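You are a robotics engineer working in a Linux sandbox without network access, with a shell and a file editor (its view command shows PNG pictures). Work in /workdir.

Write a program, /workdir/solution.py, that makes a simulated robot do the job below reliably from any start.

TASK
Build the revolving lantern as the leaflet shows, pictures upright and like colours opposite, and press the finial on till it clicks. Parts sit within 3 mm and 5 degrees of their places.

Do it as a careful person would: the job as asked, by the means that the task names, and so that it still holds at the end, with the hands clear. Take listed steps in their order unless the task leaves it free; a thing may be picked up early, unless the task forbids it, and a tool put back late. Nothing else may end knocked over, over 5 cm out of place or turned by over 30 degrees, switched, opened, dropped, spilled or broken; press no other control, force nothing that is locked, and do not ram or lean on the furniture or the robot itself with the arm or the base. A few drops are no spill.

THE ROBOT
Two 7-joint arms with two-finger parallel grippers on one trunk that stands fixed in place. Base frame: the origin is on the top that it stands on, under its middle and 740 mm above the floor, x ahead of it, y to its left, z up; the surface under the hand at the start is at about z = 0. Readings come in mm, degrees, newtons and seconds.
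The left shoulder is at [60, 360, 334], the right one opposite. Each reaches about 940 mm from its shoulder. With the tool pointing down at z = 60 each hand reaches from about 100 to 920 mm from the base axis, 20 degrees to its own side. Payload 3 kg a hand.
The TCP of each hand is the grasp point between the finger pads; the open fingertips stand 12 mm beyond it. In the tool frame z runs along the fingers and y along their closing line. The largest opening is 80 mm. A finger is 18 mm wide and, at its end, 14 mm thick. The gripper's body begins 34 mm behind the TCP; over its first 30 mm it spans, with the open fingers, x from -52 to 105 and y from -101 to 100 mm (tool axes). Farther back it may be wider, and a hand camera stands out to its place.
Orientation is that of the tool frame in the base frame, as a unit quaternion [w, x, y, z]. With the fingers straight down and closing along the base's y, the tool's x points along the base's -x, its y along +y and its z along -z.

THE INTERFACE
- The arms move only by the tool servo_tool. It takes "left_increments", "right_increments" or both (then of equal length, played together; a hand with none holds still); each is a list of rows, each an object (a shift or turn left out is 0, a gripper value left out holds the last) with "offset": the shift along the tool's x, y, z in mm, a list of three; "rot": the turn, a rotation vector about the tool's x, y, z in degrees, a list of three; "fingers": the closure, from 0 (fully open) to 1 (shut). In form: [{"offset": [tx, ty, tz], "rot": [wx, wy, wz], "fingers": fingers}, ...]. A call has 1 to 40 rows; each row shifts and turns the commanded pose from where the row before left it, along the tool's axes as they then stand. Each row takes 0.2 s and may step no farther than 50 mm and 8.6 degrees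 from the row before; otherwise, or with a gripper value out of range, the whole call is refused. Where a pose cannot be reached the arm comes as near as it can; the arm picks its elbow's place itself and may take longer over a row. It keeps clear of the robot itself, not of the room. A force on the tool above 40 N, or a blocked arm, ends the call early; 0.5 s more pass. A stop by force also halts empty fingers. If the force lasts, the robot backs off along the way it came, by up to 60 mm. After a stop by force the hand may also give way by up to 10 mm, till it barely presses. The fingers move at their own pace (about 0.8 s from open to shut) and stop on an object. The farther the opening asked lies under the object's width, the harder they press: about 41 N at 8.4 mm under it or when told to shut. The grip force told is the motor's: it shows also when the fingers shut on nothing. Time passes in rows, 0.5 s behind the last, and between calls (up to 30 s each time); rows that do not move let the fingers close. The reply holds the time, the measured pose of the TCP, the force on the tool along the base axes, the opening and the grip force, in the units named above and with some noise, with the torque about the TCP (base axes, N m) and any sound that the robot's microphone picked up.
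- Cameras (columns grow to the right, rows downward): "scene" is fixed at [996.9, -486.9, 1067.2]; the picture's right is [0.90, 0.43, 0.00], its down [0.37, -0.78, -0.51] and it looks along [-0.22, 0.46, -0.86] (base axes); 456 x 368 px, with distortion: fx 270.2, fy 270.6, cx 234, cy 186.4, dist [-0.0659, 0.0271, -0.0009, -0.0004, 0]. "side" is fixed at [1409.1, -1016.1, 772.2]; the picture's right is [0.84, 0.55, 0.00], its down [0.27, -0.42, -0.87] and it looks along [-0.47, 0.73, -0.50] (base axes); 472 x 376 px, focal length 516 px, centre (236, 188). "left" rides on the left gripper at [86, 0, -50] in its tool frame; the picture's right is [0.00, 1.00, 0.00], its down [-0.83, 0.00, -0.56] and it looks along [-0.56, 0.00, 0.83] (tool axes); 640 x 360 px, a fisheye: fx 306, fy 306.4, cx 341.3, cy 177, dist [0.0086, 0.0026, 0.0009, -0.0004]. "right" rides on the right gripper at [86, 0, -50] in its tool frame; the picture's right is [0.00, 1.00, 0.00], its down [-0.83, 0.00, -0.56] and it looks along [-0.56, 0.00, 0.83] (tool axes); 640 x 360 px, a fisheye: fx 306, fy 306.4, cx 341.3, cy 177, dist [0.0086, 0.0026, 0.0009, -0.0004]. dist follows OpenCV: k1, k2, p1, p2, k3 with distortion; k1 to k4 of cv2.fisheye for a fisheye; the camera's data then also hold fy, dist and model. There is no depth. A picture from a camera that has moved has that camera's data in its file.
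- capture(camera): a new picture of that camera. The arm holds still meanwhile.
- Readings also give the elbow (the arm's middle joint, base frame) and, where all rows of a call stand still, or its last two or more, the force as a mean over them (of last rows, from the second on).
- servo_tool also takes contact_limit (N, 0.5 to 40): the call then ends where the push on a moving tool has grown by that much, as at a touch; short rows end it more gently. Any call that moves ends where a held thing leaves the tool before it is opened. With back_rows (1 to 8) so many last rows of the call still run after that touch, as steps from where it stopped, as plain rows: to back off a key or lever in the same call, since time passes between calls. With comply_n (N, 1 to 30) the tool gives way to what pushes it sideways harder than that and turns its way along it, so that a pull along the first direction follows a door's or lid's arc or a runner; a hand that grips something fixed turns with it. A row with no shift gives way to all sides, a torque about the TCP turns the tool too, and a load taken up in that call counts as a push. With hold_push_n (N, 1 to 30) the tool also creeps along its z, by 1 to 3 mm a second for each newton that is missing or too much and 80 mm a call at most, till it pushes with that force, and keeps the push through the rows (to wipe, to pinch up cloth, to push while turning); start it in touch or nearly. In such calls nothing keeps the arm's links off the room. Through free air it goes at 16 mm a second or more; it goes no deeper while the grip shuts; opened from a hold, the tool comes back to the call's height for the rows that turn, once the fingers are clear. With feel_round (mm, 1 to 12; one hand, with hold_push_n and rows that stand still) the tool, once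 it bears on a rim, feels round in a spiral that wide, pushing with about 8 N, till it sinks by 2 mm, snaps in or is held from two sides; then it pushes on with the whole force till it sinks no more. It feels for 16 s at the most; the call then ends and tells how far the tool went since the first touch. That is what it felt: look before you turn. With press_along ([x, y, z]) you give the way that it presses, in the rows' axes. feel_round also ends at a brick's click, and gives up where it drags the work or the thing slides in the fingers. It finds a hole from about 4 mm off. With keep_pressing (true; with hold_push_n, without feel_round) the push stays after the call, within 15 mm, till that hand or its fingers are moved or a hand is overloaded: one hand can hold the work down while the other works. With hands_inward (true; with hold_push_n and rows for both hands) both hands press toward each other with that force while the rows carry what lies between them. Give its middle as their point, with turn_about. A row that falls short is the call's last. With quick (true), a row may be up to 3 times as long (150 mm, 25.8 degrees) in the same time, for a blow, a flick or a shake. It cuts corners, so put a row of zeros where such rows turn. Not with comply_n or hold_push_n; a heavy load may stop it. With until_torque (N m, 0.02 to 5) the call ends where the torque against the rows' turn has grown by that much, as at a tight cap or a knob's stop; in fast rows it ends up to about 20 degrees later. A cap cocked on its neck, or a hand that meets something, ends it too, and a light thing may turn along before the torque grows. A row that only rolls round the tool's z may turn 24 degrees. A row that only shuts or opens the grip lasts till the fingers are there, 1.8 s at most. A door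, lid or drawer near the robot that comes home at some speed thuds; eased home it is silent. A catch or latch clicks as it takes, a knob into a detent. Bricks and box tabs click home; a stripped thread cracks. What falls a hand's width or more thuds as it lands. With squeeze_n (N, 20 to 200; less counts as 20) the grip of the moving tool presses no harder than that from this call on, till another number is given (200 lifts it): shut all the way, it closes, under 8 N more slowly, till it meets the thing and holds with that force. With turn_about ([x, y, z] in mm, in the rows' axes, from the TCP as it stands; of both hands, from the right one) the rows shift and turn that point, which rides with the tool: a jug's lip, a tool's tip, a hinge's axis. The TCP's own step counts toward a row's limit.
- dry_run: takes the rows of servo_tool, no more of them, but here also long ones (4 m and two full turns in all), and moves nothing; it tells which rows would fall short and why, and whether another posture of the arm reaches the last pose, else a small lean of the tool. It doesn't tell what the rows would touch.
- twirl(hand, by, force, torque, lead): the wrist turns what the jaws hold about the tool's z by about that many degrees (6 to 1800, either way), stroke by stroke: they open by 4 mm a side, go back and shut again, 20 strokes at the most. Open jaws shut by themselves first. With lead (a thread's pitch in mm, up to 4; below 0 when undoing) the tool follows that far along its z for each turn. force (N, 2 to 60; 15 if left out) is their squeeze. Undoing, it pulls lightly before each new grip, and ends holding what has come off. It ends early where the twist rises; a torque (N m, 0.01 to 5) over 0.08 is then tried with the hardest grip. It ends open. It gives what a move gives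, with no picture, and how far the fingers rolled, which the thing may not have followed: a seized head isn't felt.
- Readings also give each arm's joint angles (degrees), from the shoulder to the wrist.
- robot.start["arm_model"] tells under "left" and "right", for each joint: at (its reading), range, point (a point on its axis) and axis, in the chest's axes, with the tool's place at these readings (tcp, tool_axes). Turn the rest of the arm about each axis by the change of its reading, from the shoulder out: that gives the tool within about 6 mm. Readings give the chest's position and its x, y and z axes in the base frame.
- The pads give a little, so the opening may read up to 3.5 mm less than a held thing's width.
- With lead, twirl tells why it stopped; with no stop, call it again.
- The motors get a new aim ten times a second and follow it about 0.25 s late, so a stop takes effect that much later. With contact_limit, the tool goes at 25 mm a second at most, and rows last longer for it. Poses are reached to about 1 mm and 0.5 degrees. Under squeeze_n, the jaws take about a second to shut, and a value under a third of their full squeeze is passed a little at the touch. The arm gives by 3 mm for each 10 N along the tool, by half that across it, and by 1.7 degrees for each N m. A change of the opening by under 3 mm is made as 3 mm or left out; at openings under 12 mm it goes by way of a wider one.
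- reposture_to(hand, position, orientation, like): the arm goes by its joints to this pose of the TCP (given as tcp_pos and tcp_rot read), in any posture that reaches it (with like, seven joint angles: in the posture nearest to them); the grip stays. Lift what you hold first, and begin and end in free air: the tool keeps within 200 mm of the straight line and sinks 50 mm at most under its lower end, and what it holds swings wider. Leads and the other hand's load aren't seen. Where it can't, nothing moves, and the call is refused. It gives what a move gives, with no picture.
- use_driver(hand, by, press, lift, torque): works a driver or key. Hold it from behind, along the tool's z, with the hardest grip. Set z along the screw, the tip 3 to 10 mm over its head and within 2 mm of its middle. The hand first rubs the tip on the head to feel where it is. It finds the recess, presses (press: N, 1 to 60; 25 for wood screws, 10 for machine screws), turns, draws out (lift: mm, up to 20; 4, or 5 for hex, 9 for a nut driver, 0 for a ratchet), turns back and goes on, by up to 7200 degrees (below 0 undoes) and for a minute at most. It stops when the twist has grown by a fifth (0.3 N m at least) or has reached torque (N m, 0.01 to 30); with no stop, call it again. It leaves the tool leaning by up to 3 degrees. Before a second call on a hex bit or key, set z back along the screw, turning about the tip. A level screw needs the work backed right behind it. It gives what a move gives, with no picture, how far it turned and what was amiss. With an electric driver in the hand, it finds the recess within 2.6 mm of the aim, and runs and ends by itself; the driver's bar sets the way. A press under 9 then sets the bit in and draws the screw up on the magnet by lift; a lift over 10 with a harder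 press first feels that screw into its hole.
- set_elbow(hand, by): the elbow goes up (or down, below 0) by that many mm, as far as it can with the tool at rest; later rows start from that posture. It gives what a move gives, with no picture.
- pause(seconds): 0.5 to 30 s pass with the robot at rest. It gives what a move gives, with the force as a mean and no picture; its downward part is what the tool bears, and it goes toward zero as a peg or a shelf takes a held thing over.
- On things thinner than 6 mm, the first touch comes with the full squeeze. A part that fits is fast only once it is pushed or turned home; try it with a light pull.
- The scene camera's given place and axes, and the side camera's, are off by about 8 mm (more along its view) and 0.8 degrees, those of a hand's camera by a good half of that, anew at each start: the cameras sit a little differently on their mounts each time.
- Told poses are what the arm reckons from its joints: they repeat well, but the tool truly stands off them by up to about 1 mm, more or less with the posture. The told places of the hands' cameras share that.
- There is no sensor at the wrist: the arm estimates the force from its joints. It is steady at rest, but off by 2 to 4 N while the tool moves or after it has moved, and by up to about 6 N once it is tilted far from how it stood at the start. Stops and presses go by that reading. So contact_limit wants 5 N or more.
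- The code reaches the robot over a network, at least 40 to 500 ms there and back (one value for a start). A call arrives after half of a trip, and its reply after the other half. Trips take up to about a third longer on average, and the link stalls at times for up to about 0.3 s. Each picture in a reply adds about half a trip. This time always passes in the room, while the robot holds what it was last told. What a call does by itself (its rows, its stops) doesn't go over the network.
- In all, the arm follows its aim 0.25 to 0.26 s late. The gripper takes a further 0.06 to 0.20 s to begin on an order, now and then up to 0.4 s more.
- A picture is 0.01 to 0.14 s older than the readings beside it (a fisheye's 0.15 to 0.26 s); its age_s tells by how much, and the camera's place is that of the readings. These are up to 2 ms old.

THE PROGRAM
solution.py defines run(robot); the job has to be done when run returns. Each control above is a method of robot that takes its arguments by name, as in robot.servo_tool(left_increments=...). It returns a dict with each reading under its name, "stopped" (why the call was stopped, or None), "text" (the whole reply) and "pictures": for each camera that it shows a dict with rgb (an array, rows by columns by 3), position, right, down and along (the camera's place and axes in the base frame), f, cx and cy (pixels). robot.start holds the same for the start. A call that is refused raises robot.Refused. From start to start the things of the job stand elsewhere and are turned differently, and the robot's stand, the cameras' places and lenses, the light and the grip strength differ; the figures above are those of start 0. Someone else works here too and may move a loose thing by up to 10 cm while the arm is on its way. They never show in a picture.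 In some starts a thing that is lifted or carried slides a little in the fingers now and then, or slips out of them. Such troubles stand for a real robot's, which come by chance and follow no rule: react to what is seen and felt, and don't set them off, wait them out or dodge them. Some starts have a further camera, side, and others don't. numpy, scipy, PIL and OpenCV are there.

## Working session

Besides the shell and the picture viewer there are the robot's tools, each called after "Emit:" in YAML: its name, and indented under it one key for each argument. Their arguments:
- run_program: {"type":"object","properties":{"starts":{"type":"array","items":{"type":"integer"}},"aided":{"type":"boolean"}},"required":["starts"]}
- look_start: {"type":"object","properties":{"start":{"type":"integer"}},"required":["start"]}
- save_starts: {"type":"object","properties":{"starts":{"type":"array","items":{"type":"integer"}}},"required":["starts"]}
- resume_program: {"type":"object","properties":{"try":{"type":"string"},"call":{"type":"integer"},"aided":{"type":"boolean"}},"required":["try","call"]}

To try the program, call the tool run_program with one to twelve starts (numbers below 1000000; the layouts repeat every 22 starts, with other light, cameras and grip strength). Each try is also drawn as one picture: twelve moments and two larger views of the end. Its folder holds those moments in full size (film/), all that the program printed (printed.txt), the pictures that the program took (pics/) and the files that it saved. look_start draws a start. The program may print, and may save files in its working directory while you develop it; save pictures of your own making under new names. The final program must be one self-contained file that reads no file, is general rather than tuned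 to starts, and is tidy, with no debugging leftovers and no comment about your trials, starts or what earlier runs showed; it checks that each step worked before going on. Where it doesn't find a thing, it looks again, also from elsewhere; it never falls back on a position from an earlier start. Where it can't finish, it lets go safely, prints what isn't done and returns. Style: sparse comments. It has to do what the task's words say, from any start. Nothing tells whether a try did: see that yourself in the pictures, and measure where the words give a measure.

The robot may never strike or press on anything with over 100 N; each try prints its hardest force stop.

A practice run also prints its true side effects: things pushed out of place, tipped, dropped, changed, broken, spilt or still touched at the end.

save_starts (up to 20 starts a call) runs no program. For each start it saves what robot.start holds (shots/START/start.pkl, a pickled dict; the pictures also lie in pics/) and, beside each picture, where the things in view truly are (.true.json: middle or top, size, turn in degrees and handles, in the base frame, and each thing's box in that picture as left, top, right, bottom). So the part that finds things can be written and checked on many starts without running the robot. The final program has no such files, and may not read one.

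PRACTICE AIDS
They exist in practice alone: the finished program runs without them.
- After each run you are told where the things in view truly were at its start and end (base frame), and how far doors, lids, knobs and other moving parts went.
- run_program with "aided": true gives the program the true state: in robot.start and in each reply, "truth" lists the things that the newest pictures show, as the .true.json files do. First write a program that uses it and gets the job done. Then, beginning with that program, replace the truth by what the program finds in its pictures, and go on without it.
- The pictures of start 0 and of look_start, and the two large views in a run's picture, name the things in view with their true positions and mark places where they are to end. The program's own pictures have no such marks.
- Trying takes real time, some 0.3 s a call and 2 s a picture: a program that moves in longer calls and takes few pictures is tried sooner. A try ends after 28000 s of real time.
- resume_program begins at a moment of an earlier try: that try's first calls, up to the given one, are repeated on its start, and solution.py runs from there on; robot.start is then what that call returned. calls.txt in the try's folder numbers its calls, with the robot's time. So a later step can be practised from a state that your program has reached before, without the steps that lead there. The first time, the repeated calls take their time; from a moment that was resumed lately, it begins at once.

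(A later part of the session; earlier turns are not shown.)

```bash
cd /workdir; for r in 016_start5 016_start0 016_start1; do echo "#### $r"; grep -E "PLANS|JOB|TROUBLE|DRAG|RAKE|STROKE|SHORT|PUSHED|EXTRA|carry" runs/$r/log.txt | cut -c1-220; done
```

```text
#### 016_start5
  [1 1.6] servo r  p[ 652.1 -200.8  420.3] F[-0.4 -0.5 -0.6] M[ 0.   -0.08 -0.15] g80.1  EXTRA {"right joints allow a turn about the tool's z of": [100.0, -220.0]}
  [2 3.0] servo l  p[355.6 657.7 420.3] F[-0.3  0.9 -0.2] M[-0.14  0.07 -0.08] g80.1  EXTRA {"left joints allow a turn about the tool's z of": [220.0, -220.0]}
   carry option right [75. 30.] 0.22569493207288419 0.8629289018252522 0.5891981449018481 [ 693.65 -336.35] 45.0
   carry option left [45. 40.] 0.061975620594040166 0.8177155816576238 0.2832145782280302 [556.35 -36.35] 135.0
  [43 107.3] servo r  p[ 520.4 -469.7  439.7] F[-0.8  0.5 -0.2] M[0.03 0.05 0.02] g42.0  EXTRA {"right joints allow a turn about the tool's z of": [230.0, -110.0]}
  [47 114.0] servo r  p[850.1 -29.   45.1] F[-0.7  0.   0.6] M[ 0.03 -0.08 -0.09] g42.0  EXTRA {"right joints allow a turn about the tool's z of": [290.0, -70.0]}
  [48 116.1] servo r {'contact_limit': 8} p[849.4 -28.1  16.5] F[-0.2 -1.3 -0.2] M[0.16 0.02 0.03] g42.0  EXTRA {"right joints allow a turn about the tool's z of": [290.0, -70.0]}
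  [49 117.8] servo r  p[849.4 -28.   16.7] F[ 0.6 -1.1  0. ] M[ 0.2  -0.06  0.04] g29.3  EXTRA {"right joints allow a turn about the tool's z of": [290.0, -70.0]}
  [50 119.6] servo r  p[849.7 -27.7  40.9] F[-1.5 -1.  -0.2] M[ 0.09 -0.12 -0.29] g29.3  EXTRA {"right joints allow a turn about the tool's z of": [290.0, -70.0]}
  [51 121.1] servo r  p[849.3 -28.7  75.4] F[-0.3 -0.8 -1.1] M[ 0.06 -0.14 -0.2 ] g29.3  EXTRA {"right joints allow a turn about the tool's z of": [290.0, -70.0]}
TROUBLE a move was refused: it found no way there; nothing moved
  [53 125.2] servo r  p[848.5 -28.2 170.5] F[-1.6 -1.3 -0.9] M[ 0.17 -0.04 -0.19] g29.3  EXTRA {"right joints allow a turn about the tool's z of": [300.0, -70.0]}
  [55 128.5] servo r  p[849.4 -28.2  29.2] F[-2.  -1.1 -0.5] M[ 0.13 -0.13 -0.03] g29.3  EXTRA {"right joints allow a turn about the tool's z of": [290.0, -70.0]}
  [56 131.1] servo r {'contact_limit': 5} p[849.1 -28.4  16.4] F[-2.5 -0.3 -0.9] M[-0.02 -0.18  0.05] g29.3 stopped in row 8 (right hand): the force on the tool changed by as much as  EXTRA {"right joints allow a turn ab
  [57 132.3] servo r  p[849.1 -28.5  16.3] F[-2.1 -0.6 -1.2] M[-0.01 -0.17  0.06] g42.2  EXTRA {"right joints allow a turn about the tool's z of": [290.0, -70.0]}
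  [58 133.9] servo r  p[848.7 -28.6  61.3] F[-1.8 -0.7 -1. ] M[ 0.02 -0.32 -0.17] g42.2  EXTRA {"right joints allow a turn about the tool's z of": [290.0, -70.0]}
   carry option right [75. 30.] 0.2436300205646012 0.8344327627648256 0.5684581054589388 [ 693.65 -336.35] 45.0
   carry option left [45. 40.] 0.029080772429720424 0.8677690294907392 0.2797904382000723 [556.35 -36.35] 135.0
  [59 136.8] servo r  p[849.1 -28.9  61.5] F[-1.8 -0.9 -0.6] M[ 0.04 -0.29 -0.17] g42.2  EXTRA {"right joints allow a turn about the tool's z of": [290.0, -70.0]}
  [63 141.2] servo r  p[853.  -30.9  45.2] F[-1.  -0.2 -0.5] M[-0.06  0.   -0.18] g42.2  EXTRA {"right joints allow a turn about the tool's z of": [310.0, -50.0]}
  [64 143.2] servo r {'contact_limit': 8} p[852.8 -31.   16.1] F[-0.8 -0.3 -0.8] M[-0.11 -0.11  0.09] g42.2  EXTRA {"right joints allow a turn about the tool's z of": [310.0, -50.0]}
  [65 145.2] servo r  p[852.9 -31.2  16.5] F[-1.3 -2.3  0.8] M[ 0.14 -0.21  0.15] g28.8  EXTRA {"right joints allow a turn about the tool's z of": [310.0, -50.0]}
  [66 147.0] servo r  p[852.7 -31.   40.8] F[-1.7  0.1  0.3] M[ 0.06 -0.01 -0.3 ] g28.8  EXTRA {"right joints allow a turn about the tool's z of": [310.0, -50.0]}
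  [67 148.4] servo r  p[852.9 -30.7  75.2] F[-0.6  0.  -1.8] M[-0.04 -0.11 -0.19] g28.8  EXTRA {"right joints allow a turn about the tool's z of": [310.0, -50.0]}
TROUBLE a move was refused: it found no way there; nothing moved
  [69 152.7] servo r  p[826.2 -21.5 172.7] F[-2.   0.2 -0.9] M[-0.02 -0.15 -0.2 ] g28.8  EXTRA {"right joints allow a turn about the tool's z of": [310.0, -60.0]}
  [71 156.1] servo r  p[853.1 -31.6  28.6] F[-0.4 -0.2 -1.7] M[-0.03 -0.04 -0.02] g28.8  EXTRA {"right joints allow a turn about the tool's z of": [310.0, -50.0]}
  [72 158.4] servo r {'contact_limit': 5} p[852.5 -29.6  16.6] F[-1.5  0.2  1.4] M[-0.04  0.03 -0.05] g28.8 stopped in row 8 (right hand): the force on the tool changed by as much as  EXTRA {"right joints allow a turn ab
  [73 159.7] servo r  p[853.  -30.8  16.4] F[-0.7 -1.   0.4] M[-0.06  0.18  0.  ] g41.8  EXTRA {"right joints allow a turn about the tool's z of": [310.0, -50.0]}
  [74 161.3] servo r  p[852.1 -31.   62.4] F[-0.3 -0.3  0.6] M[-0.02  0.05 -0.21] g41.8  EXTRA {"right joints allow a turn about the tool's z of": [310.0, -50.0]}
   carry option right [60. 30.] 0.21346366517413817 0.6165710289581363 0.3475860634385258 [ 725.51 -337.78] 59.99999999999999
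   carry option left [30. 40.] 0.21391893097986037 0.7571676024049628 0.21183704955797936 [587.78 -85.51] -150.0
  [75 164.1] servo r  p[852.2 -31.1  61.5] F[-0.8  0.   0.7] M[ 0.01  0.01 -0.19] g41.8  EXTRA {"right joints allow a turn about the tool's z of": [310.0, -50.0]}
  [79 168.8] servo r  p[854.9 -30.6  45.1] F[-0.8 -0.9  0.1] M[ 0.04  0.   -0.06] g41.8  EXTRA {"right joints allow a turn about the tool's z of": [280.0, -70.0]}
  [80 170.8] servo r {'contact_limit': 8} p[854.4 -29.6  16.5] F[-0.2 -0.6 -1.1] M[ 0.05  0.   -0.06] g41.8  EXTRA {"right joints allow a turn about the tool's z of": [280.0, -70.0]}
  [81 172.2] servo r  p[853.6 -30.2  15.2] F[-0.2  0.4  0.2] M[-0.01 -0.05 -0.09] g0.0 stopped in row 1 (right hand): the force on the tool passed its limit at 40 EXTRA {"right joints allow a turn about the tool's z of":
TROUBLE the finial was missed
  [82 173.5] servo r  p[853.5 -29.9  15.2] F[-0.3  0.8 -0.3] M[-0.03 -0.05 -0.12] g12.1  EXTRA {"right joints allow a turn about the tool's z of": [280.0, -70.0], 'stops so far': '1, the hardest at 40 N'}
  [83 175.7] servo r  p[853.2 -30.2  65.3] F[-1.4 -1.  -1.5] M[ 0.09 -0.17 -0.13] g12.1  EXTRA {"right joints allow a turn about the tool's z of": [290.0, -70.0], 'stops so far': '1, the hardest at 40 N'}
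  [84 177.1] pause r  p[853.4 -30.1  65.1] F[-1.1 -0.6 -1.7] M[ 0.08 -0.15 -0.14] g12.1  EXTRA {'stops so far': '1, the hardest at 40 N'}
  [86 180.0] repos r  p[ 790.7 -110.2  340.6] F[-1.1 -1.  -1.2] M[ 0.06 -0.02 -0.18] g12.1  EXTRA {'stops so far': '1, the hardest at 40 N'}
  [87 181.3] pause r  p[ 790.4 -110.1  339.4] F[-1.6 -0.9 -1.2] M[ 0.11 -0.1  -0.13] g12.1  EXTRA {'stops so far': '1, the hardest at 40 N'}
  [89 184.2] repos r  p[ 519.8 -470.3  440. ] F[-1.1 -0.7 -1.3] M[0.07 0.12 0.12] g12.1  EXTRA {'stops so far': '1, the hardest at 40 N'}
  [90 186.7] repos l  p[789.8 109.7 340. ] F[-0.7  1.9 -0.3] M[-0.1  -0.01 -0.08] g80.1  EXTRA {'stops so far': '1, the hardest at 40 N'}
  [91 188.1] pause l  p[789.7 110.  339.9] F[-0.7  1.9 -0.4] M[-0.09 -0.01 -0.07] g80.1  EXTRA {'stops so far': '1, the hardest at 40 N'}
RAKE finial 0.02764406333971338 ('right', 'post#0') 2
  [93 192.5] repos l  p[520.1 470.2 440.2] F[-0.9  0.8 -0.2] M[-0.05 -0.07 -0.09] g80.1  EXTRA {'stops so far': '1, the hardest at 40 N'}
  [94 193.8] servo r  p[ 519.8 -470.   440.1] F[-1.2  0.  -1.1] M[ 0.01  0.02 -0.02] g29.9  EXTRA {"right joints allow a turn about the tool's z of": [230.0, -110.0], 'stops so far': '1, the hardest at 40 N'}
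  [95 196.9] repos r  p[737.9 122.6 180.3] F[-0.4  0.3  0.1] M[-0.07 -0.12  0.  ] g29.9  EXTRA {'stops so far': '1, the hardest at 40 N'}
  [96 198.2] pause r  p[738.1 122.2 180.4] F[-0.1  0.4  0.4] M[-0.1  -0.1   0.01] g29.9  EXTRA {'stops so far': '1, the hardest at 40 N'}
  [98 200.3] servo r  p[738.5 122.7 148.2] F[ 0.5 -0.8  0.6] M[ 0.08  0.02 -0.01] g29.9  EXTRA {"right joints allow a turn about the tool's z of": [210.0, -160.0], 'stops so far': '1, the hardest at 40 N'}
  [99 202.3] servo r {'contact_limit': 8} p[738.5 122.6 119.1] F[-0.5 -0.5  0.4] M[ 0.04 -0.11  0.02] g29.9  EXTRA {"right joints allow a turn about the tool's z of": [210.0, -160.0], 'stops so far': '1, the hardest at 4
  [100 203.6] servo r  p[738.6 122.5 119.3] F[-0.3  0.   0.5] M[ 0.05 -0.07  0.02] g16.1  EXTRA {"right joints allow a turn about the tool's z of": [210.0, -160.0], 'stops so far': '1, the hardest at 40 N'}
  [101 205.4] servo r  p[738.5 122.2 143.9] F[ 0.2 -1.1 -0.5] M[ 0.13 -0.03 -0.23] g16.1  EXTRA {"right joints allow a turn about the tool's z of": [210.0, -160.0], 'stops so far': '1, the hardest at 40 N'}
  [102 206.8] servo r  p[738.5 122.2 179.2] F[ 0.8 -1.1 -1.3] M[ 0.02 -0.01 -0.15] g16.1  EXTRA {"right joints allow a turn about the tool's z of": [200.0, -160.0], 'stops so far': '1, the hardest at 40 N'}
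STROKE 0.13180563601989215 0.045095052671552616 [903.17 -54.34   2.5 ] [-30.    51.96   0.  ]
  [103 208.3] repos r  p[745.9  99.6 258.3] F[0.1 0.8 0. ] M[-0.19  0.11 -0.03] g16.1  EXTRA {'stops so far': '1, the hardest at 40 N'}
  [104 210.3] repos r  p[870.3 -11.4 245.4] F[-1.8 -1.5 -0.3] M[ 0.03  0.02 -0.06] g16.1  EXTRA {'stops so far': '1, the hardest at 40 N'}
  [105 211.7] repos r  p[903.6 -54.2 176.6] F[-0.7 -1.4  0. ] M[-0.05  0.04 -0.08] g16.1  EXTRA {'stops so far': '1, the hardest at 40 N'}
  [106 215.2] servo r {'contact_limit': 6} p[903.2 -54.7 114. ] F[-1.1 -0.7 -0.6] M[-0.06 -0.14  0.  ] g16.1  EXTRA {"right joints allow a turn about the tool's z of": [150.0, -210.0], 'stops so far': '1, the hardest at 
  [107 220.2] servo r {'contact_limit': 8} p[872.4  -1.1 114.3] F[-0.5  0.2 -0.4] M[ 0.02 -0.13 -0.12] g16.1  EXTRA {"right joints allow a turn about the tool's z of": [150.0, -220.0], 'stops so far': '1, the hardest at 
  [108 221.3] servo r  p[874.2  -4.4 114. ] F[-0.9  0.6  0.2] M[-0.12 -0.01 -0.16] g16.1  EXTRA {"right joints allow a turn about the tool's z of": [150.0, -220.0], 'stops so far': '1, the hardest at 40 N'}
  [109 223.1] servo r  p[874.1  -3.9 174.5] F[-1.3  0.3 -0.5] M[-0.02 -0.14 -0.35] g16.1  EXTRA {"right joints allow a turn about the tool's z of": [150.0, -220.0], 'stops so far': '1, the hardest at 40 N'}
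  [110 224.4] pause r  p[874.2  -4.1 174.1] F[-1.6  0.  -0.8] M[ 0.   -0.18 -0.36] g16.1  EXTRA {'stops so far': '1, the hardest at 40 N'}
  [112 228.3] repos r  p[ 519.4 -469.9  439.9] F[ 0.1 -0.9  0.1] M[ 0.25  0.2  -0.13] g16.1  EXTRA {'stops so far': '1, the hardest at 40 N'}
  [113 230.6] repos l  p[789.8 109.4 340.3] F[-1.8  1.4 -0.6] M[ 0.05 -0.09 -0.06] g80.1  EXTRA {'stops so far': '1, the hardest at 40 N'}
  [114 231.9] pause l  p[789.8 109.9 339.5] F[-1.6  1.5 -0.3] M[ 0.06 -0.09 -0.04] g80.1  EXTRA {'stops so far': '1, the hardest at 40 N'}
  [116 234.9] repos l  p[519.3 470.4 439.8] F[0.8 0.3 0.1] M[ 0.12  0.01 -0.07] g80.1  EXTRA {'stops so far': '1, the hardest at 40 N'}
  [117 237.3] repos r  p[ 790.4 -110.2  340.4] F[-1.1 -1.2 -0.3] M[ 0.   -0.17 -0.08] g16.1  EXTRA {'stops so far': '1, the hardest at 40 N'}
  [118 238.7] pause r  p[ 790.6 -110.4  340.1] F[-2.1 -0.6 -0.2] M[-0.05 -0.24 -0.05] g16.1  EXTRA {'stops so far': '1, the hardest at 40 N'}
  [120 243.1] repos r  p[760.8  66.1 292.5] F[-0.5  0.4  0.1] M[ 0.05 -0.13 -0.14] g16.1  EXTRA {'stops so far': '1, the hardest at 40 N'}
  [121 244.6] repos r  p[738.2 122.8 179.9] F[ 0.8 -1.3 -0.2] M[0.03 0.   0.02] g16.1  EXTRA {'stops so far': '1, the hardest at 40 N'}
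  [122 246.0] pause r  p[738.4 122.6 180.1] F[ 0.6 -1.1  0.3] M[-0.01 -0.02  0.  ] g16.1  EXTRA {'stops so far': '1, the hardest at 40 N'}
  [124 248.8] servo r  p[738.9 122.4 138.5] F[ 1.1 -0.1  0.2] M[-0.12  0.04  0.17] g16.1  EXTRA {"right joints allow a turn about the tool's z of": [210.0, -160.0], 'stops so far': '1, the hardest at 40 N'}
  [125 250.1] pause r  p[738.6 122.7 138.7] F[ 1.2 -0.1 -0.2] M[-0.09  0.05  0.17] g16.1  EXTRA {'stops so far': '1, the hardest at 40 N'}
  [127 252.1] servo r  p[738.2 123.4 133. ] F[-0.2  0.   0. ] M[-0.1  -0.04  0.01] g16.1  EXTRA {"right joints allow a turn about the tool's z of": [210.0, -160.0], 'stops so far': '1, the hardest at 40 N'}
  [128 254.5] servo r {'contact_limit': 6} p[738.4 122.8 119.6] F[ 0.4 -0.5  1.4] M[ 0.    0.01 -0.09] g16.1 stopped in row 7 (right hand): the force on the tool changed by as much as  EXTRA {"right joints allow a turn a
  [129 255.9] pause r  p[738.3 122.9 119.6] F[ 0.3 -0.4  0.9] M[ 0.    0.02 -0.09] g16.1  EXTRA {'stops so far': '1, the hardest at 40 N'}
   SHORT post#0 0.6603286896640981 [-0.22 -0.1 ]
  [131 258.1] servo r  p[738.5 122.7 119.6] F[ 0.2 -0.2  0.1] M[ 0.01  0.   -0.1 ] g29.9  EXTRA {"right joints allow a turn about the tool's z of": [210.0, -160.0], 'stops so far': '1, the hardest at 40 N'}
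  [132 259.8] servo r  p[738.  122.4 164.3] F[-0.4  0.  -0.2] M[ 0.05 -0.09 -0.22] g29.9  EXTRA {"right joints allow a turn about the tool's z of": [210.0, -160.0], 'stops so far': '1, the hardest at 40 N'}
   carry option left [105.  40.] 0.08957638218836665 0.5871567717630293 0.1448879032505905 [542.22  -4.49] 29.999999999999993
  [133 264.1] repos r  p[ 519.6 -470.4  439.8] F[-0.4  1.2 -0.1] M[-0.05  0.14  0.01] g29.9  EXTRA {'stops so far': '1, the hardest at 40 N'}
  [134 265.7] servo l  p[519.7 469.8 439.7] F[-0.3  0.3 -0.5] M[ 0.06 -0.08 -0.07] g42.0  EXTRA {"left joints allow a turn about the tool's z of": [110.0, -230.0], 'stops so far': '1, the hardest at 40 N'}
  [135 269.6] repos l  p[862.1  16.   75.9] F[-0.3  3.  -0.8] M[-0.25 -0.01 -0.09] g42.0  EXTRA {'stops so far': '1, the hardest at 40 N'}
  [136 270.9] pause l  p[862.2  16.3  76.3] F[-0.3  3.  -0.7] M[-0.25 -0.01 -0.09] g42.0  EXTRA {'stops so far': '1, the hardest at 40 N'}
  [138 272.8] servo l  p[861.2  15.9  44. ] F[-0.1  1.9 -0.9] M[-0.14 -0.03 -0.04] g42.0  EXTRA {"left joints allow a turn about the tool's z of": [80.0, -290.0], 'stops so far': '1, the hardest at 40 N'}
  [139 274.9] servo l {'contact_limit': 8} p[862.   16.8  16.6] F[-0.1  2.2  0. ] M[-0.2   0.07  0.09] g42.0  EXTRA {"left joints allow a turn about the tool's z of": [80.0, -280.0], 'stops so far': '1, the hardest at 40
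  [140 276.1] servo l  p[862.1  16.9  16.6] F[ 0.   1.9 -0.3] M[-0.16  0.01  0.11] g30.4  EXTRA {"left joints allow a turn about the tool's z of": [80.0, -280.0], 'stops so far': '1, the hardest at 40 N'}
  [141 278.0] servo l  p[861.7  17.   41. ] F[-0.1  3.  -0.6] M[-0.19 -0.09 -0.09] g30.4  EXTRA {"left joints allow a turn about the tool's z of": [80.0, -290.0], 'stops so far': '1, the hardest at 40 N'}
  [142 279.4] servo l  p[861.8  16.6  76.7] F[-0.7  2.4 -0.6] M[-0.17 -0.05 -0.09] g30.4  EXTRA {"left joints allow a turn about the tool's z of": [80.0, -290.0], 'stops so far': '1, the hardest at 40 N'}
  [143 281.1] repos l  p[865.   -5.2 159.2] F[ 0.   1.2 -1. ] M[-0.07  0.12  0.01] g30.4  EXTRA {'stops so far': '1, the hardest at 40 N'}
TROUBLE a move was refused: it found no way there; nothing moved
  [144 283.6] servo l  p[865.4  -4.7 209.3] F[-0.7  2.  -1. ] M[-0.21 -0.03 -0.08] g30.4  EXTRA {"left joints allow a turn about the tool's z of": [70.0, -290.0], 'stops so far': '1, the hardest at 40 N'}
  [145 285.0] repos l  p[862.6  15.6  77.6] F[-0.2  1.2 -1.3] M[-0.14 -0.02  0.12] g30.4  EXTRA {'stops so far': '1, the hardest at 40 N'}
< truncated lines 98-888 >
...[-0.6 -0.9  1.1] M[-0.07  0.08  0.01] g16.0  EXTRA {"left joints allow a turn about the tool's z of": [160.0, -220.0]}
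  [548 680.2] servo l  p[748.5 382.3 150.3] F[-1.  -1.1  0.1] M[-0.1   0.14  0.  ] g16.0  EXTRA {"left joints allow a turn about the tool's z of": [160.0, -220.0]}
PLANS [('panel#0', 'r', 2, 0.0), ('panel#1', 'r', 1, 0.0), ('panel#2', 'l', 0, 0.68), ('panel#3', 'l', 3, 0.58)]
JOB panel#3 left 3 0.58 tilt 0
  [549 686.8] servo l  p[748.6 382.4 150.4] F[-0.9 -1.1  0.1] M[-0.1   0.15  0.  ] g16.0  EXTRA {"left joints allow a turn about the tool's z of": [160.0, -220.0]}
  [553 690.1] servo l  p[753.6 359.2 134.3] F[0.1 0.8 1.1] M[-0.24  0.14  0.08] g16.0  EXTRA {"left joints allow a turn about the tool's z of": [160.0, -220.0]}
  [554 691.8] servo l {'contact_limit': 8} p[754.1 360.5 107.5] F[-0.4  0.9 -0.2] M[-0.28  0.13 -0.01] g16.0  EXTRA {"left joints allow a turn about the tool's z of": [160.0, -220.0]}
  [555 693.0] servo l  p[754.1 360.5 107.6] F[-0.5  0.6  0.1] M[-0.17  0.13 -0.04] g4.0  EXTRA {"left joints allow a turn about the tool's z of": [160.0, -220.0]}
  [556 694.6] servo l  p[754.1 360.5 133.3] F[-0.5 -0.7 -0.5] M[-0.2   0.14 -0.15] g4.0  EXTRA {"left joints allow a turn about the tool's z of": [160.0, -220.0]}
  [557 695.7] servo l  p[753.9 360.6 167.2] F[-0.8 -0.9  1. ] M[-0.07  0.12 -0.13] g4.0  EXTRA {"left joints allow a turn about the tool's z of": [160.0, -220.0]}
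  [563 703.4] servo l  p[750.1  47.4 248.4] F[-0.6  0.2  0.4] M[-0.19  0.01  0.01] g4.0  EXTRA {"left joints allow a turn about the tool's z of": [50.0, -300.0]}
  [566 705.7] servo l  p[750.   47.3 241.9] F[-1.7  0.   1.1] M[-0.11  0.    0.07] g4.0  EXTRA {"left joints allow a turn about the tool's z of": [50.0, -300.0]}
  [567 714.2] servo l {'contact_limit': 6} p[749.   46.9 121.8] F[-1.1  0.1  0.5] M[-0.16 -0.06 -0.01] g4.0  EXTRA {"left joints allow a turn about the tool's z of": [50.0, -300.0]}
  [568 715.6] servo l {'contact_limit': 6} p[749.5  46.9 118.6] F[-0.5  0.1  1.3] M[-0.3  -0.07 -0.01] g4.0 stopped in row 3 (left hand): the force on the tool changed by as much as w EXTRA {"left joints allow a turn abo
   SHORT panel#3 0.6047447315935841 [-0.25  0.37]
  [571 718.0] servo l  p[749.1  46.9 118.4] F[-0.8  0.4  0.6] M[-0.12  0.09  0.04] g16.0  EXTRA {"left joints allow a turn about the tool's z of": [50.0, -300.0]}
  [572 719.4] servo l  p[748.6  46.6 163.4] F[-0.7 -0.4 -0.4] M[-0.31  0.01 -0.16] g16.0  EXTRA {"left joints allow a turn about the tool's z of": [50.0, -300.0]}
PLANS [('panel#0', 'r', 2, 0.0), ('panel#1', 'r', 1, 0.0), ('panel#2', 'l', 0, 0.88)]
JOB panel#2 left 0 0.88 tilt 5
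  [575 726.1] servo l  p[748.7  46.6 163.1] F[-0.8 -0.4 -0.5] M[-0.32  0.01 -0.15] g16.0  EXTRA {"left joints allow a turn about the tool's z of": [50.0, -300.0]}
  [579 731.2] servo l  p[784.3 394.  136.1] F[-0.4 -0.4  1.1] M[-0.1   0.02  0.12] g16.0  EXTRA {"left joints allow a turn about the tool's z of": [150.0, -220.0]}
  [580 733.0] servo l {'contact_limit': 8} p[784.1 394.5 107.7] F[-0.7  0.3  1.5] M[-0.3   0.01  0.03] g16.0  EXTRA {"left joints allow a turn about the tool's z of": [150.0, -220.0]}
  [581 734.1] servo l  p[784.1 394.5 107.6] F[-0.8  0.6  1.5] M[-0.23 -0.09  0.01] g4.0  EXTRA {"left joints allow a turn about the tool's z of": [150.0, -220.0]}
  [582 735.7] servo l  p[783.6 395.2 132.6] F[-0.6  0.4  1.2] M[-0.1   0.08 -0.08] g4.0  EXTRA {"left joints allow a turn about the tool's z of": [150.0, -220.0]}
  [583 736.8] servo l  p[783.2 395.  167.8] F[-1.   0.2 -0.1] M[-0.3   0.1  -0.01] g4.0  EXTRA {"left joints allow a turn about the tool's z of": [150.0, -220.0]}
  [588 741.8] servo l  p[713.3   0.4 250.6] F[-0.8  0.9 -0.1] M[-0.29  0.02  0.06] g4.0  EXTRA {"left joints allow a turn about the tool's z of": [150.0, -210.0]}
  [591 744.3] servo l  p[712.6   0.2 244.4] F[-0.6  0.4  0.5] M[-0.14  0.04  0.05] g4.0  EXTRA {"left joints allow a turn about the tool's z of": [150.0, -210.0]}
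  [592 746.2] servo l {'contact_limit': 6} p[713.4  -0.1 233.1] F[-0.7  0.9  1.8] M[-0.26  0.05  0.09] g4.0 stopped in row 7 (left hand): the force on the tool changed by as much as w EXTRA {"left joints allow a turn abo
   SHORT panel#2 112.21561568557358 [ 0.12 -0.08]
  [595 756.1] servo l {'contact_limit': 12} p[713.7   0.8 155. ] F[-1.8  0.2  0.6] M[-0.2  -0.1   0.11] g4.0  EXTRA {"left joints allow a turn about the tool's z of": [150.0, -210.0]}
  [596 760.8] servo l {'contact_limit': 12} p[714.2   1.  126.7] F[-1.7  1.1  1.3] M[-0.19 -0.14  0.04] g4.0 stopped in row 20 (left hand): the force on the tool changed by as much as  EXTRA {"left joints allow a turn ab
   PUSHED panel#2 3.76881791586095 [0.75 1.08]
  [599 763.2] servo l  p[712.9   0.  129.1] F[-1.3  0.1  0. ] M[-0.14 -0.15 -0.12] g4.0  EXTRA {"left joints allow a turn about the tool's z of": [150.0, -210.0]}
  [600 764.5] servo l {'contact_limit': 6} p[714.   -0.9 127. ] F[-1.6 -0.4  0.7] M[-0.08 -0.03 -0.06] g4.0 stopped in row 4 (left hand): the force on the tool changed by as much as w EXTRA {"left joints allow a turn abo
   SHORT panel#2 4.210695842578772 [ 0.14 -0.19]
  [603 767.8] servo l {'contact_limit': 12} p[714.5  -0.7 127. ] F[-1.6 -0.2  0.3] M[-0.12  0.01  0.1 ] g4.0 stopped in row 6 (left hand): the force on the tool changed by as much as w EXTRA {"left joints allow a turn ab
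   PUSHED panel#2 4.022524825357436 [-0.28  0.13]
  [606 770.2] servo l  p[715.1  -1.3 130. ] F[-1.3 -0.2  0.1] M[-0.13 -0.12 -0.08] g4.0  EXTRA {"left joints allow a turn about the tool's z of": [150.0, -210.0]}
  [607 771.6] servo l {'contact_limit': 6} p[715.3  -0.7 126.9] F[-1.7 -0.6  1.2] M[-0.19 -0.02  0.1 ] g4.0 stopped in row 4 (left hand): the force on the tool changed by as much as w EXTRA {"left joints allow a turn abo
   SHORT panel#2 3.9602847736576052 [ 1.71 -0.07]
  [610 774.8] servo l {'contact_limit': 12} p[715.9  -0.4 126.7] F[-1.5  0.1  1. ] M[-0.16 -0.06 -0.04] g4.0 stopped in row 6 (left hand): the force on the tool changed by as much as w EXTRA {"left joints allow a turn ab
   PUSHED panel#2 4.075442353913573 [ 1.3  -0.48]
  [613 777.1] servo l  p[712.6   0.1 129.8] F[-0.1  0.  -0.1] M[-0.16  0.02  0.01] g4.0  EXTRA {"left joints allow a turn about the tool's z of": [150.0, -210.0]}
  [614 778.5] servo l {'contact_limit': 6} p[712.9   0.  126.7] F[-0.2 -0.7  1.2] M[-0.1   0.11  0.03] g4.0 stopped in row 4 (left hand): the force on the tool changed by as much as w EXTRA {"left joints allow a turn abo
   SHORT panel#2 3.7576930280082337 [-0.55  0.75]
  [617 781.7] servo l {'contact_limit': 12} p[712.6   0.2 126.7] F[-0.3  0.3  0.6] M[-0.13  0.06  0.01] g4.0 stopped in row 6 (left hand): the force on the tool changed by as much as w EXTRA {"left joints allow a turn ab
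   PUSHED panel#2 3.564176187940234 [-0.88  1.04]
  [620 784.1] servo l  p[712.9   0.4 129.6] F[-0.5  0.6 -0.6] M[-0.31  0.07 -0.09] g4.0  EXTRA {"left joints allow a turn about the tool's z of": [150.0, -210.0]}
  [621 785.5] servo l {'contact_limit': 6} p[713.3   0.3 126.7] F[-1.7  0.2  1. ] M[-0.22 -0.17 -0.02] g4.0 stopped in row 4 (left hand): the force on the tool changed by as much as w EXTRA {"left joints allow a turn abo
   SHORT panel#2 3.863847832691718 [-0.23  0.74]
  [624 788.6] servo l {'contact_limit': 12} p[714.2   0.3 126.8] F[-2.   0.5  1.3] M[-0.18  0.06 -0.01] g4.0 stopped in row 6 (left hand): the force on the tool changed by as much as w EXTRA {"left joints allow a turn ab
   PUSHED panel#2 3.6829084940474957 [-0.4  0.1]
  [627 791.0] servo l  p[713.6  -1.4 129.1] F[-1.3  1.2 -0.2] M[-0.46 -0.03 -0.11] g4.0  EXTRA {"left joints allow a turn about the tool's z of": [150.0, -210.0]}
  [628 792.4] servo l {'contact_limit': 6} p[714.1  -1.9 126.8] F[-0.8  1.1  0.8] M[-0.25  0.13  0.  ] g4.0 stopped in row 4 (left hand): the force on the tool changed by as much as w EXTRA {"left joints allow a turn abo
   SHORT panel#2 3.906977464528083 [ 0.06 -0.44]
  [631 795.5] servo l {'contact_limit': 12} p[715.   -1.  126.7] F[-0.7  1.   1.7] M[-0.27  0.02 -0.1 ] g4.0 stopped in row 5 (left hand): the force on the tool changed by as much as w EXTRA {"left joints allow a turn ab
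   PUSHED panel#2 3.8331159082860182 [-0.28 -0.66]
  [634 797.9] servo l  p[715.6   0.8 128.7] F[-0.9 -0.4  0. ] M[-0.27  0.03 -0.1 ] g4.0  EXTRA {"left joints allow a turn about the tool's z of": [150.0, -210.0]}
  [635 799.3] servo l {'contact_limit': 6} p[715.9   0.6 126.5] F[-0.4 -0.4  0.4] M[-0.08  0.11  0.03] g4.0 stopped in row 4 (left hand): the force on the tool changed by as much as w EXTRA {"left joints allow a turn abo
   SHORT panel#2 3.808185652423603 [2.14 0.93]
  [638 802.3] servo l {'contact_limit': 12} p[716.8   0.7 126.7] F[-0.4 -0.6  0.7] M[-0.03  0.06  0.15] g4.0 stopped in row 5 (left hand): the force on the tool changed by as much as w EXTRA {"left joints allow a turn ab
   PUSHED panel#2 3.8651912928310566 [1.53 0.66]
  [641 804.7] servo l  p[712.   -1.5 129.3] F[-0.2  0.1 -0.6] M[-0.05  0.22 -0.02] g4.0  EXTRA {"left joints allow a turn about the tool's z of": [150.0, -210.0]}
  [642 806.0] servo l {'contact_limit': 6} p[712.4  -1.2 126.6] F[-1.5  0.   0.5] M[-0.22 -0.01  0.08] g4.0 stopped in row 4 (left hand): the force on the tool changed by as much as w EXTRA {"left joints allow a turn abo
   SHORT panel#2 3.5340846262157015 [-0.88 -0.68]
  [645 809.1] servo l {'contact_limit': 12} p[713.5  -1.7 126.4] F[-1.2  0.   0.2] M[-0.16  0.16 -0.08] g4.0 stopped in row 5 (left hand): the force on the tool changed by as much as w EXTRA {"left joints allow a turn ab
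   PUSHED panel#2 3.2141682656336457 [-1.91 -0.54]
  [648 811.6] servo l  p[713.1   0.9 129.3] F[-1.8  0.2 -1. ] M[-0.22  0.02 -0.07] g4.0  EXTRA {"left joints allow a turn about the tool's z of": [150.0, -210.0]}
  [649 812.9] servo l {'contact_limit': 6} p[712.6   0.4 126.5] F[-1.6  0.8  0.7] M[-0.21 -0.08 -0.07] g4.0 stopped in row 4 (left hand): the force on the tool changed by as much as w EXTRA {"left joints allow a turn abo
   SHORT panel#2 2.8386044325131934 [-0.97  0.95]
  [652 816.2] servo l {'contact_limit': 12} p[712.6   0.5 126.5] F[-1.3  0.7  0.5] M[-0.16 -0.03  0.04] g4.0 stopped in row 6 (left hand): the force on the tool changed by as much as w EXTRA {"left joints allow a turn ab
   PUSHED panel#2 3.2828864765223784 [-0.29  1.15]
  [655 818.6] servo l  p[714.1  -1.6 128.8] F[-0.5  0.4  0.1] M[-0.21  0.12  0.  ] g4.0  EXTRA {"left joints allow a turn about the tool's z of": [150.0, -210.0]}
  [656 820.0] servo l {'contact_limit': 6} p[715.   -2.5 126.6] F[0.  0.2 0.5] M[-0.18  0.1   0.04] g4.0 stopped in row 4 (left hand): the force on the tool changed by as much as w EXTRA {"left joints allow a turn about 
   SHORT panel#2 3.2704075165858058 [ 0.85 -1.32]
  [659 823.2] servo l {'contact_limit': 12} p[714.5  -2.3 126.4] F[-0.1  0.7  0.7] M[-0.24 -0.02 -0.01] g4.0 stopped in row 6 (left hand): the force on the tool changed by as much as w EXTRA {"left joints allow a turn ab
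   PUSHED panel#2 3.4680930590900516 [ 1.03 -1.42]
  [662 825.6] servo l  p[715.4  -0.6 129.1] F[-0.5  0.3  0.4] M[-0.11  0.    0.02] g4.0  EXTRA {"left joints allow a turn about the tool's z of": [150.0, -210.0]}
  [663 827.0] servo l {'contact_limit': 6} p[715.5  -1.2 126.5] F[-1.1  0.6  0.8] M[-0.29 -0.03  0.04] g4.0 stopped in row 4 (left hand): the force on the tool changed by as much as w EXTRA {"left joints allow a turn abo
   SHORT panel#2 3.6230720967598273 [ 1.7  -0.49]
  [666 830.1] servo l {'contact_limit': 12} p[716.9  -0.9 126.4] F[-1.8  0.2  0.9] M[-0.2   0.02 -0.04] g4.0 stopped in row 6 (left hand): the force on the tool changed by as much as w EXTRA {"left joints allow a turn ab
   PUSHED panel#2 3.4473551349345684 [1.76 0.02]
  [669 832.5] servo l  p[711.7  -0.9 129.7] F[-1.6  0.1 -1. ] M[-0.12 -0.07 -0.01] g4.0  EXTRA {"left joints allow a turn about the tool's z of": [150.0, -210.0]}
  [670 833.8] servo l {'contact_limit': 6} p[712.2  -0.8 126.2] F[-1.5 -0.4 -0.1] M[-0.2  -0.06  0.01] g4.0 stopped in row 4 (left hand): the force on the tool changed by as much as w EXTRA {"left joints allow a turn abo
   SHORT panel#2 3.3349224470999417 [-1.6   0.39]
  [673 836.9] servo l {'contact_limit': 12} p[711.8  -1.  126.2] F[-1.5  0.4  0.5] M[-0.07 -0.13  0.14] g4.0 stopped in row 5 (left hand): the force on the tool changed by as much as w EXTRA {"left joints allow a turn ab
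   PUSHED panel#2 2.2570464638244374 [-1.99  0.31]
  [676 839.3] servo l  p[711.9  -1.  126.1] F[-1.3  0.3  0.1] M[-0.09 -0.15  0.14] g16.0  EXTRA {"left joints allow a turn about the tool's z of": [150.0, -210.0]}
  [677 840.7] servo l  p[711.4  -1.  171.4] F[-1.5 -0.1 -0.8] M[-0.21  0.06 -0.11] g16.0  EXTRA {"left joints allow a turn about the tool's z of": [150.0, -210.0]}
TROUBLE the panel does not show in its place
  [680 842.8] servo l  p[711.4  -1.1 171.2] F[-1.5 -0.1 -0.8] M[-0.22  0.05 -0.11] g27.9  EXTRA {"left joints allow a turn about the tool's z of": [150.0, -210.0]}
  [681 844.8] servo l  p[711.7  -1.7 221.5] F[-1.5 -0.1 -1.1] M[-0.17 -0.09 -0.05] g27.9  EXTRA {"left joints allow a turn about the tool's z of": [150.0, -210.0]}
TROUBLE the panel is nowhere to be seen
  [708 882.9] servo l  p[720.1 480.4 379.9] F[-0.8 -0.8  1.7] M[-0.14 -0.05 -0.03] g40.1  EXTRA {"left joints allow a turn about the tool's z of": [110.0, -230.0]}
  [709 883.6] servo l  p[720.1 480.4 379.9] F[-0.8 -0.8  1.7] M[-0.14 -0.05 -0.03] g40.1  EXTRA {"left joints allow a turn about the tool's z of": [110.0, -230.0]}
PLANS [('panel#0', 'r', 2, 0.0), ('panel#1', 'r', 1, 0.0)]
TROUBLE the panel is out of reach
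  [710 888.4] servo l  p[720.1 480.4 379.9] F[-0.7 -0.7  1.6] M[-0.14 -0.04 -0.04] g52.1  EXTRA {"left joints allow a turn about the tool's z of": [110.0, -230.0]}
  [711 889.1] servo l  p[720.1 480.4 379.9] F[-0.8 -0.7  1.6] M[-0.14 -0.04 -0.04] g52.1  EXTRA {"left joints allow a turn about the tool's z of": [110.0, -230.0]}
PLANS [('panel#0', 'r', 2, 0.0), ('panel#1', 'r', 1, 0.0)]
TROUBLE the panel is out of reach
  [712 894.1] servo l  p[720.1 480.4 379.9] F[-0.8 -0.7  1.7] M[-0.13 -0.03 -0.04] g64.0  EXTRA {"left joints allow a turn about the tool's z of": [110.0, -230.0]}
  [713 894.8] servo l  p[720.1 480.4 379.9] F[-0.7 -0.6  1.7] M[-0.14 -0.04 -0.04] g64.0  EXTRA {"left joints allow a turn about the tool's z of": [110.0, -230.0]}
PLANS [('panel#0', 'r', 2, 0.0), ('panel#1', 'r', 1, 0.0)]
TROUBLE the panel is out of reach
  [714 899.5] servo l  p[720.1 480.4 379.9] F[-0.7 -0.7  1.7] M[-0.14 -0.03 -0.04] g76.0  EXTRA {"left joints allow a turn about the tool's z of": [110.0, -230.0]}
  [715 900.2] servo l  p[720.1 480.4 379.9] F[-0.8 -0.7  1.6] M[-0.14 -0.04 -0.05] g76.0  EXTRA {"left joints allow a turn about the tool's z of": [110.0, -230.0]}
PLANS [('panel#0', 'r', 2, 0.0), ('panel#1', 'r', 1, 0.0)]
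TROUBLE the panel is out of reach
```

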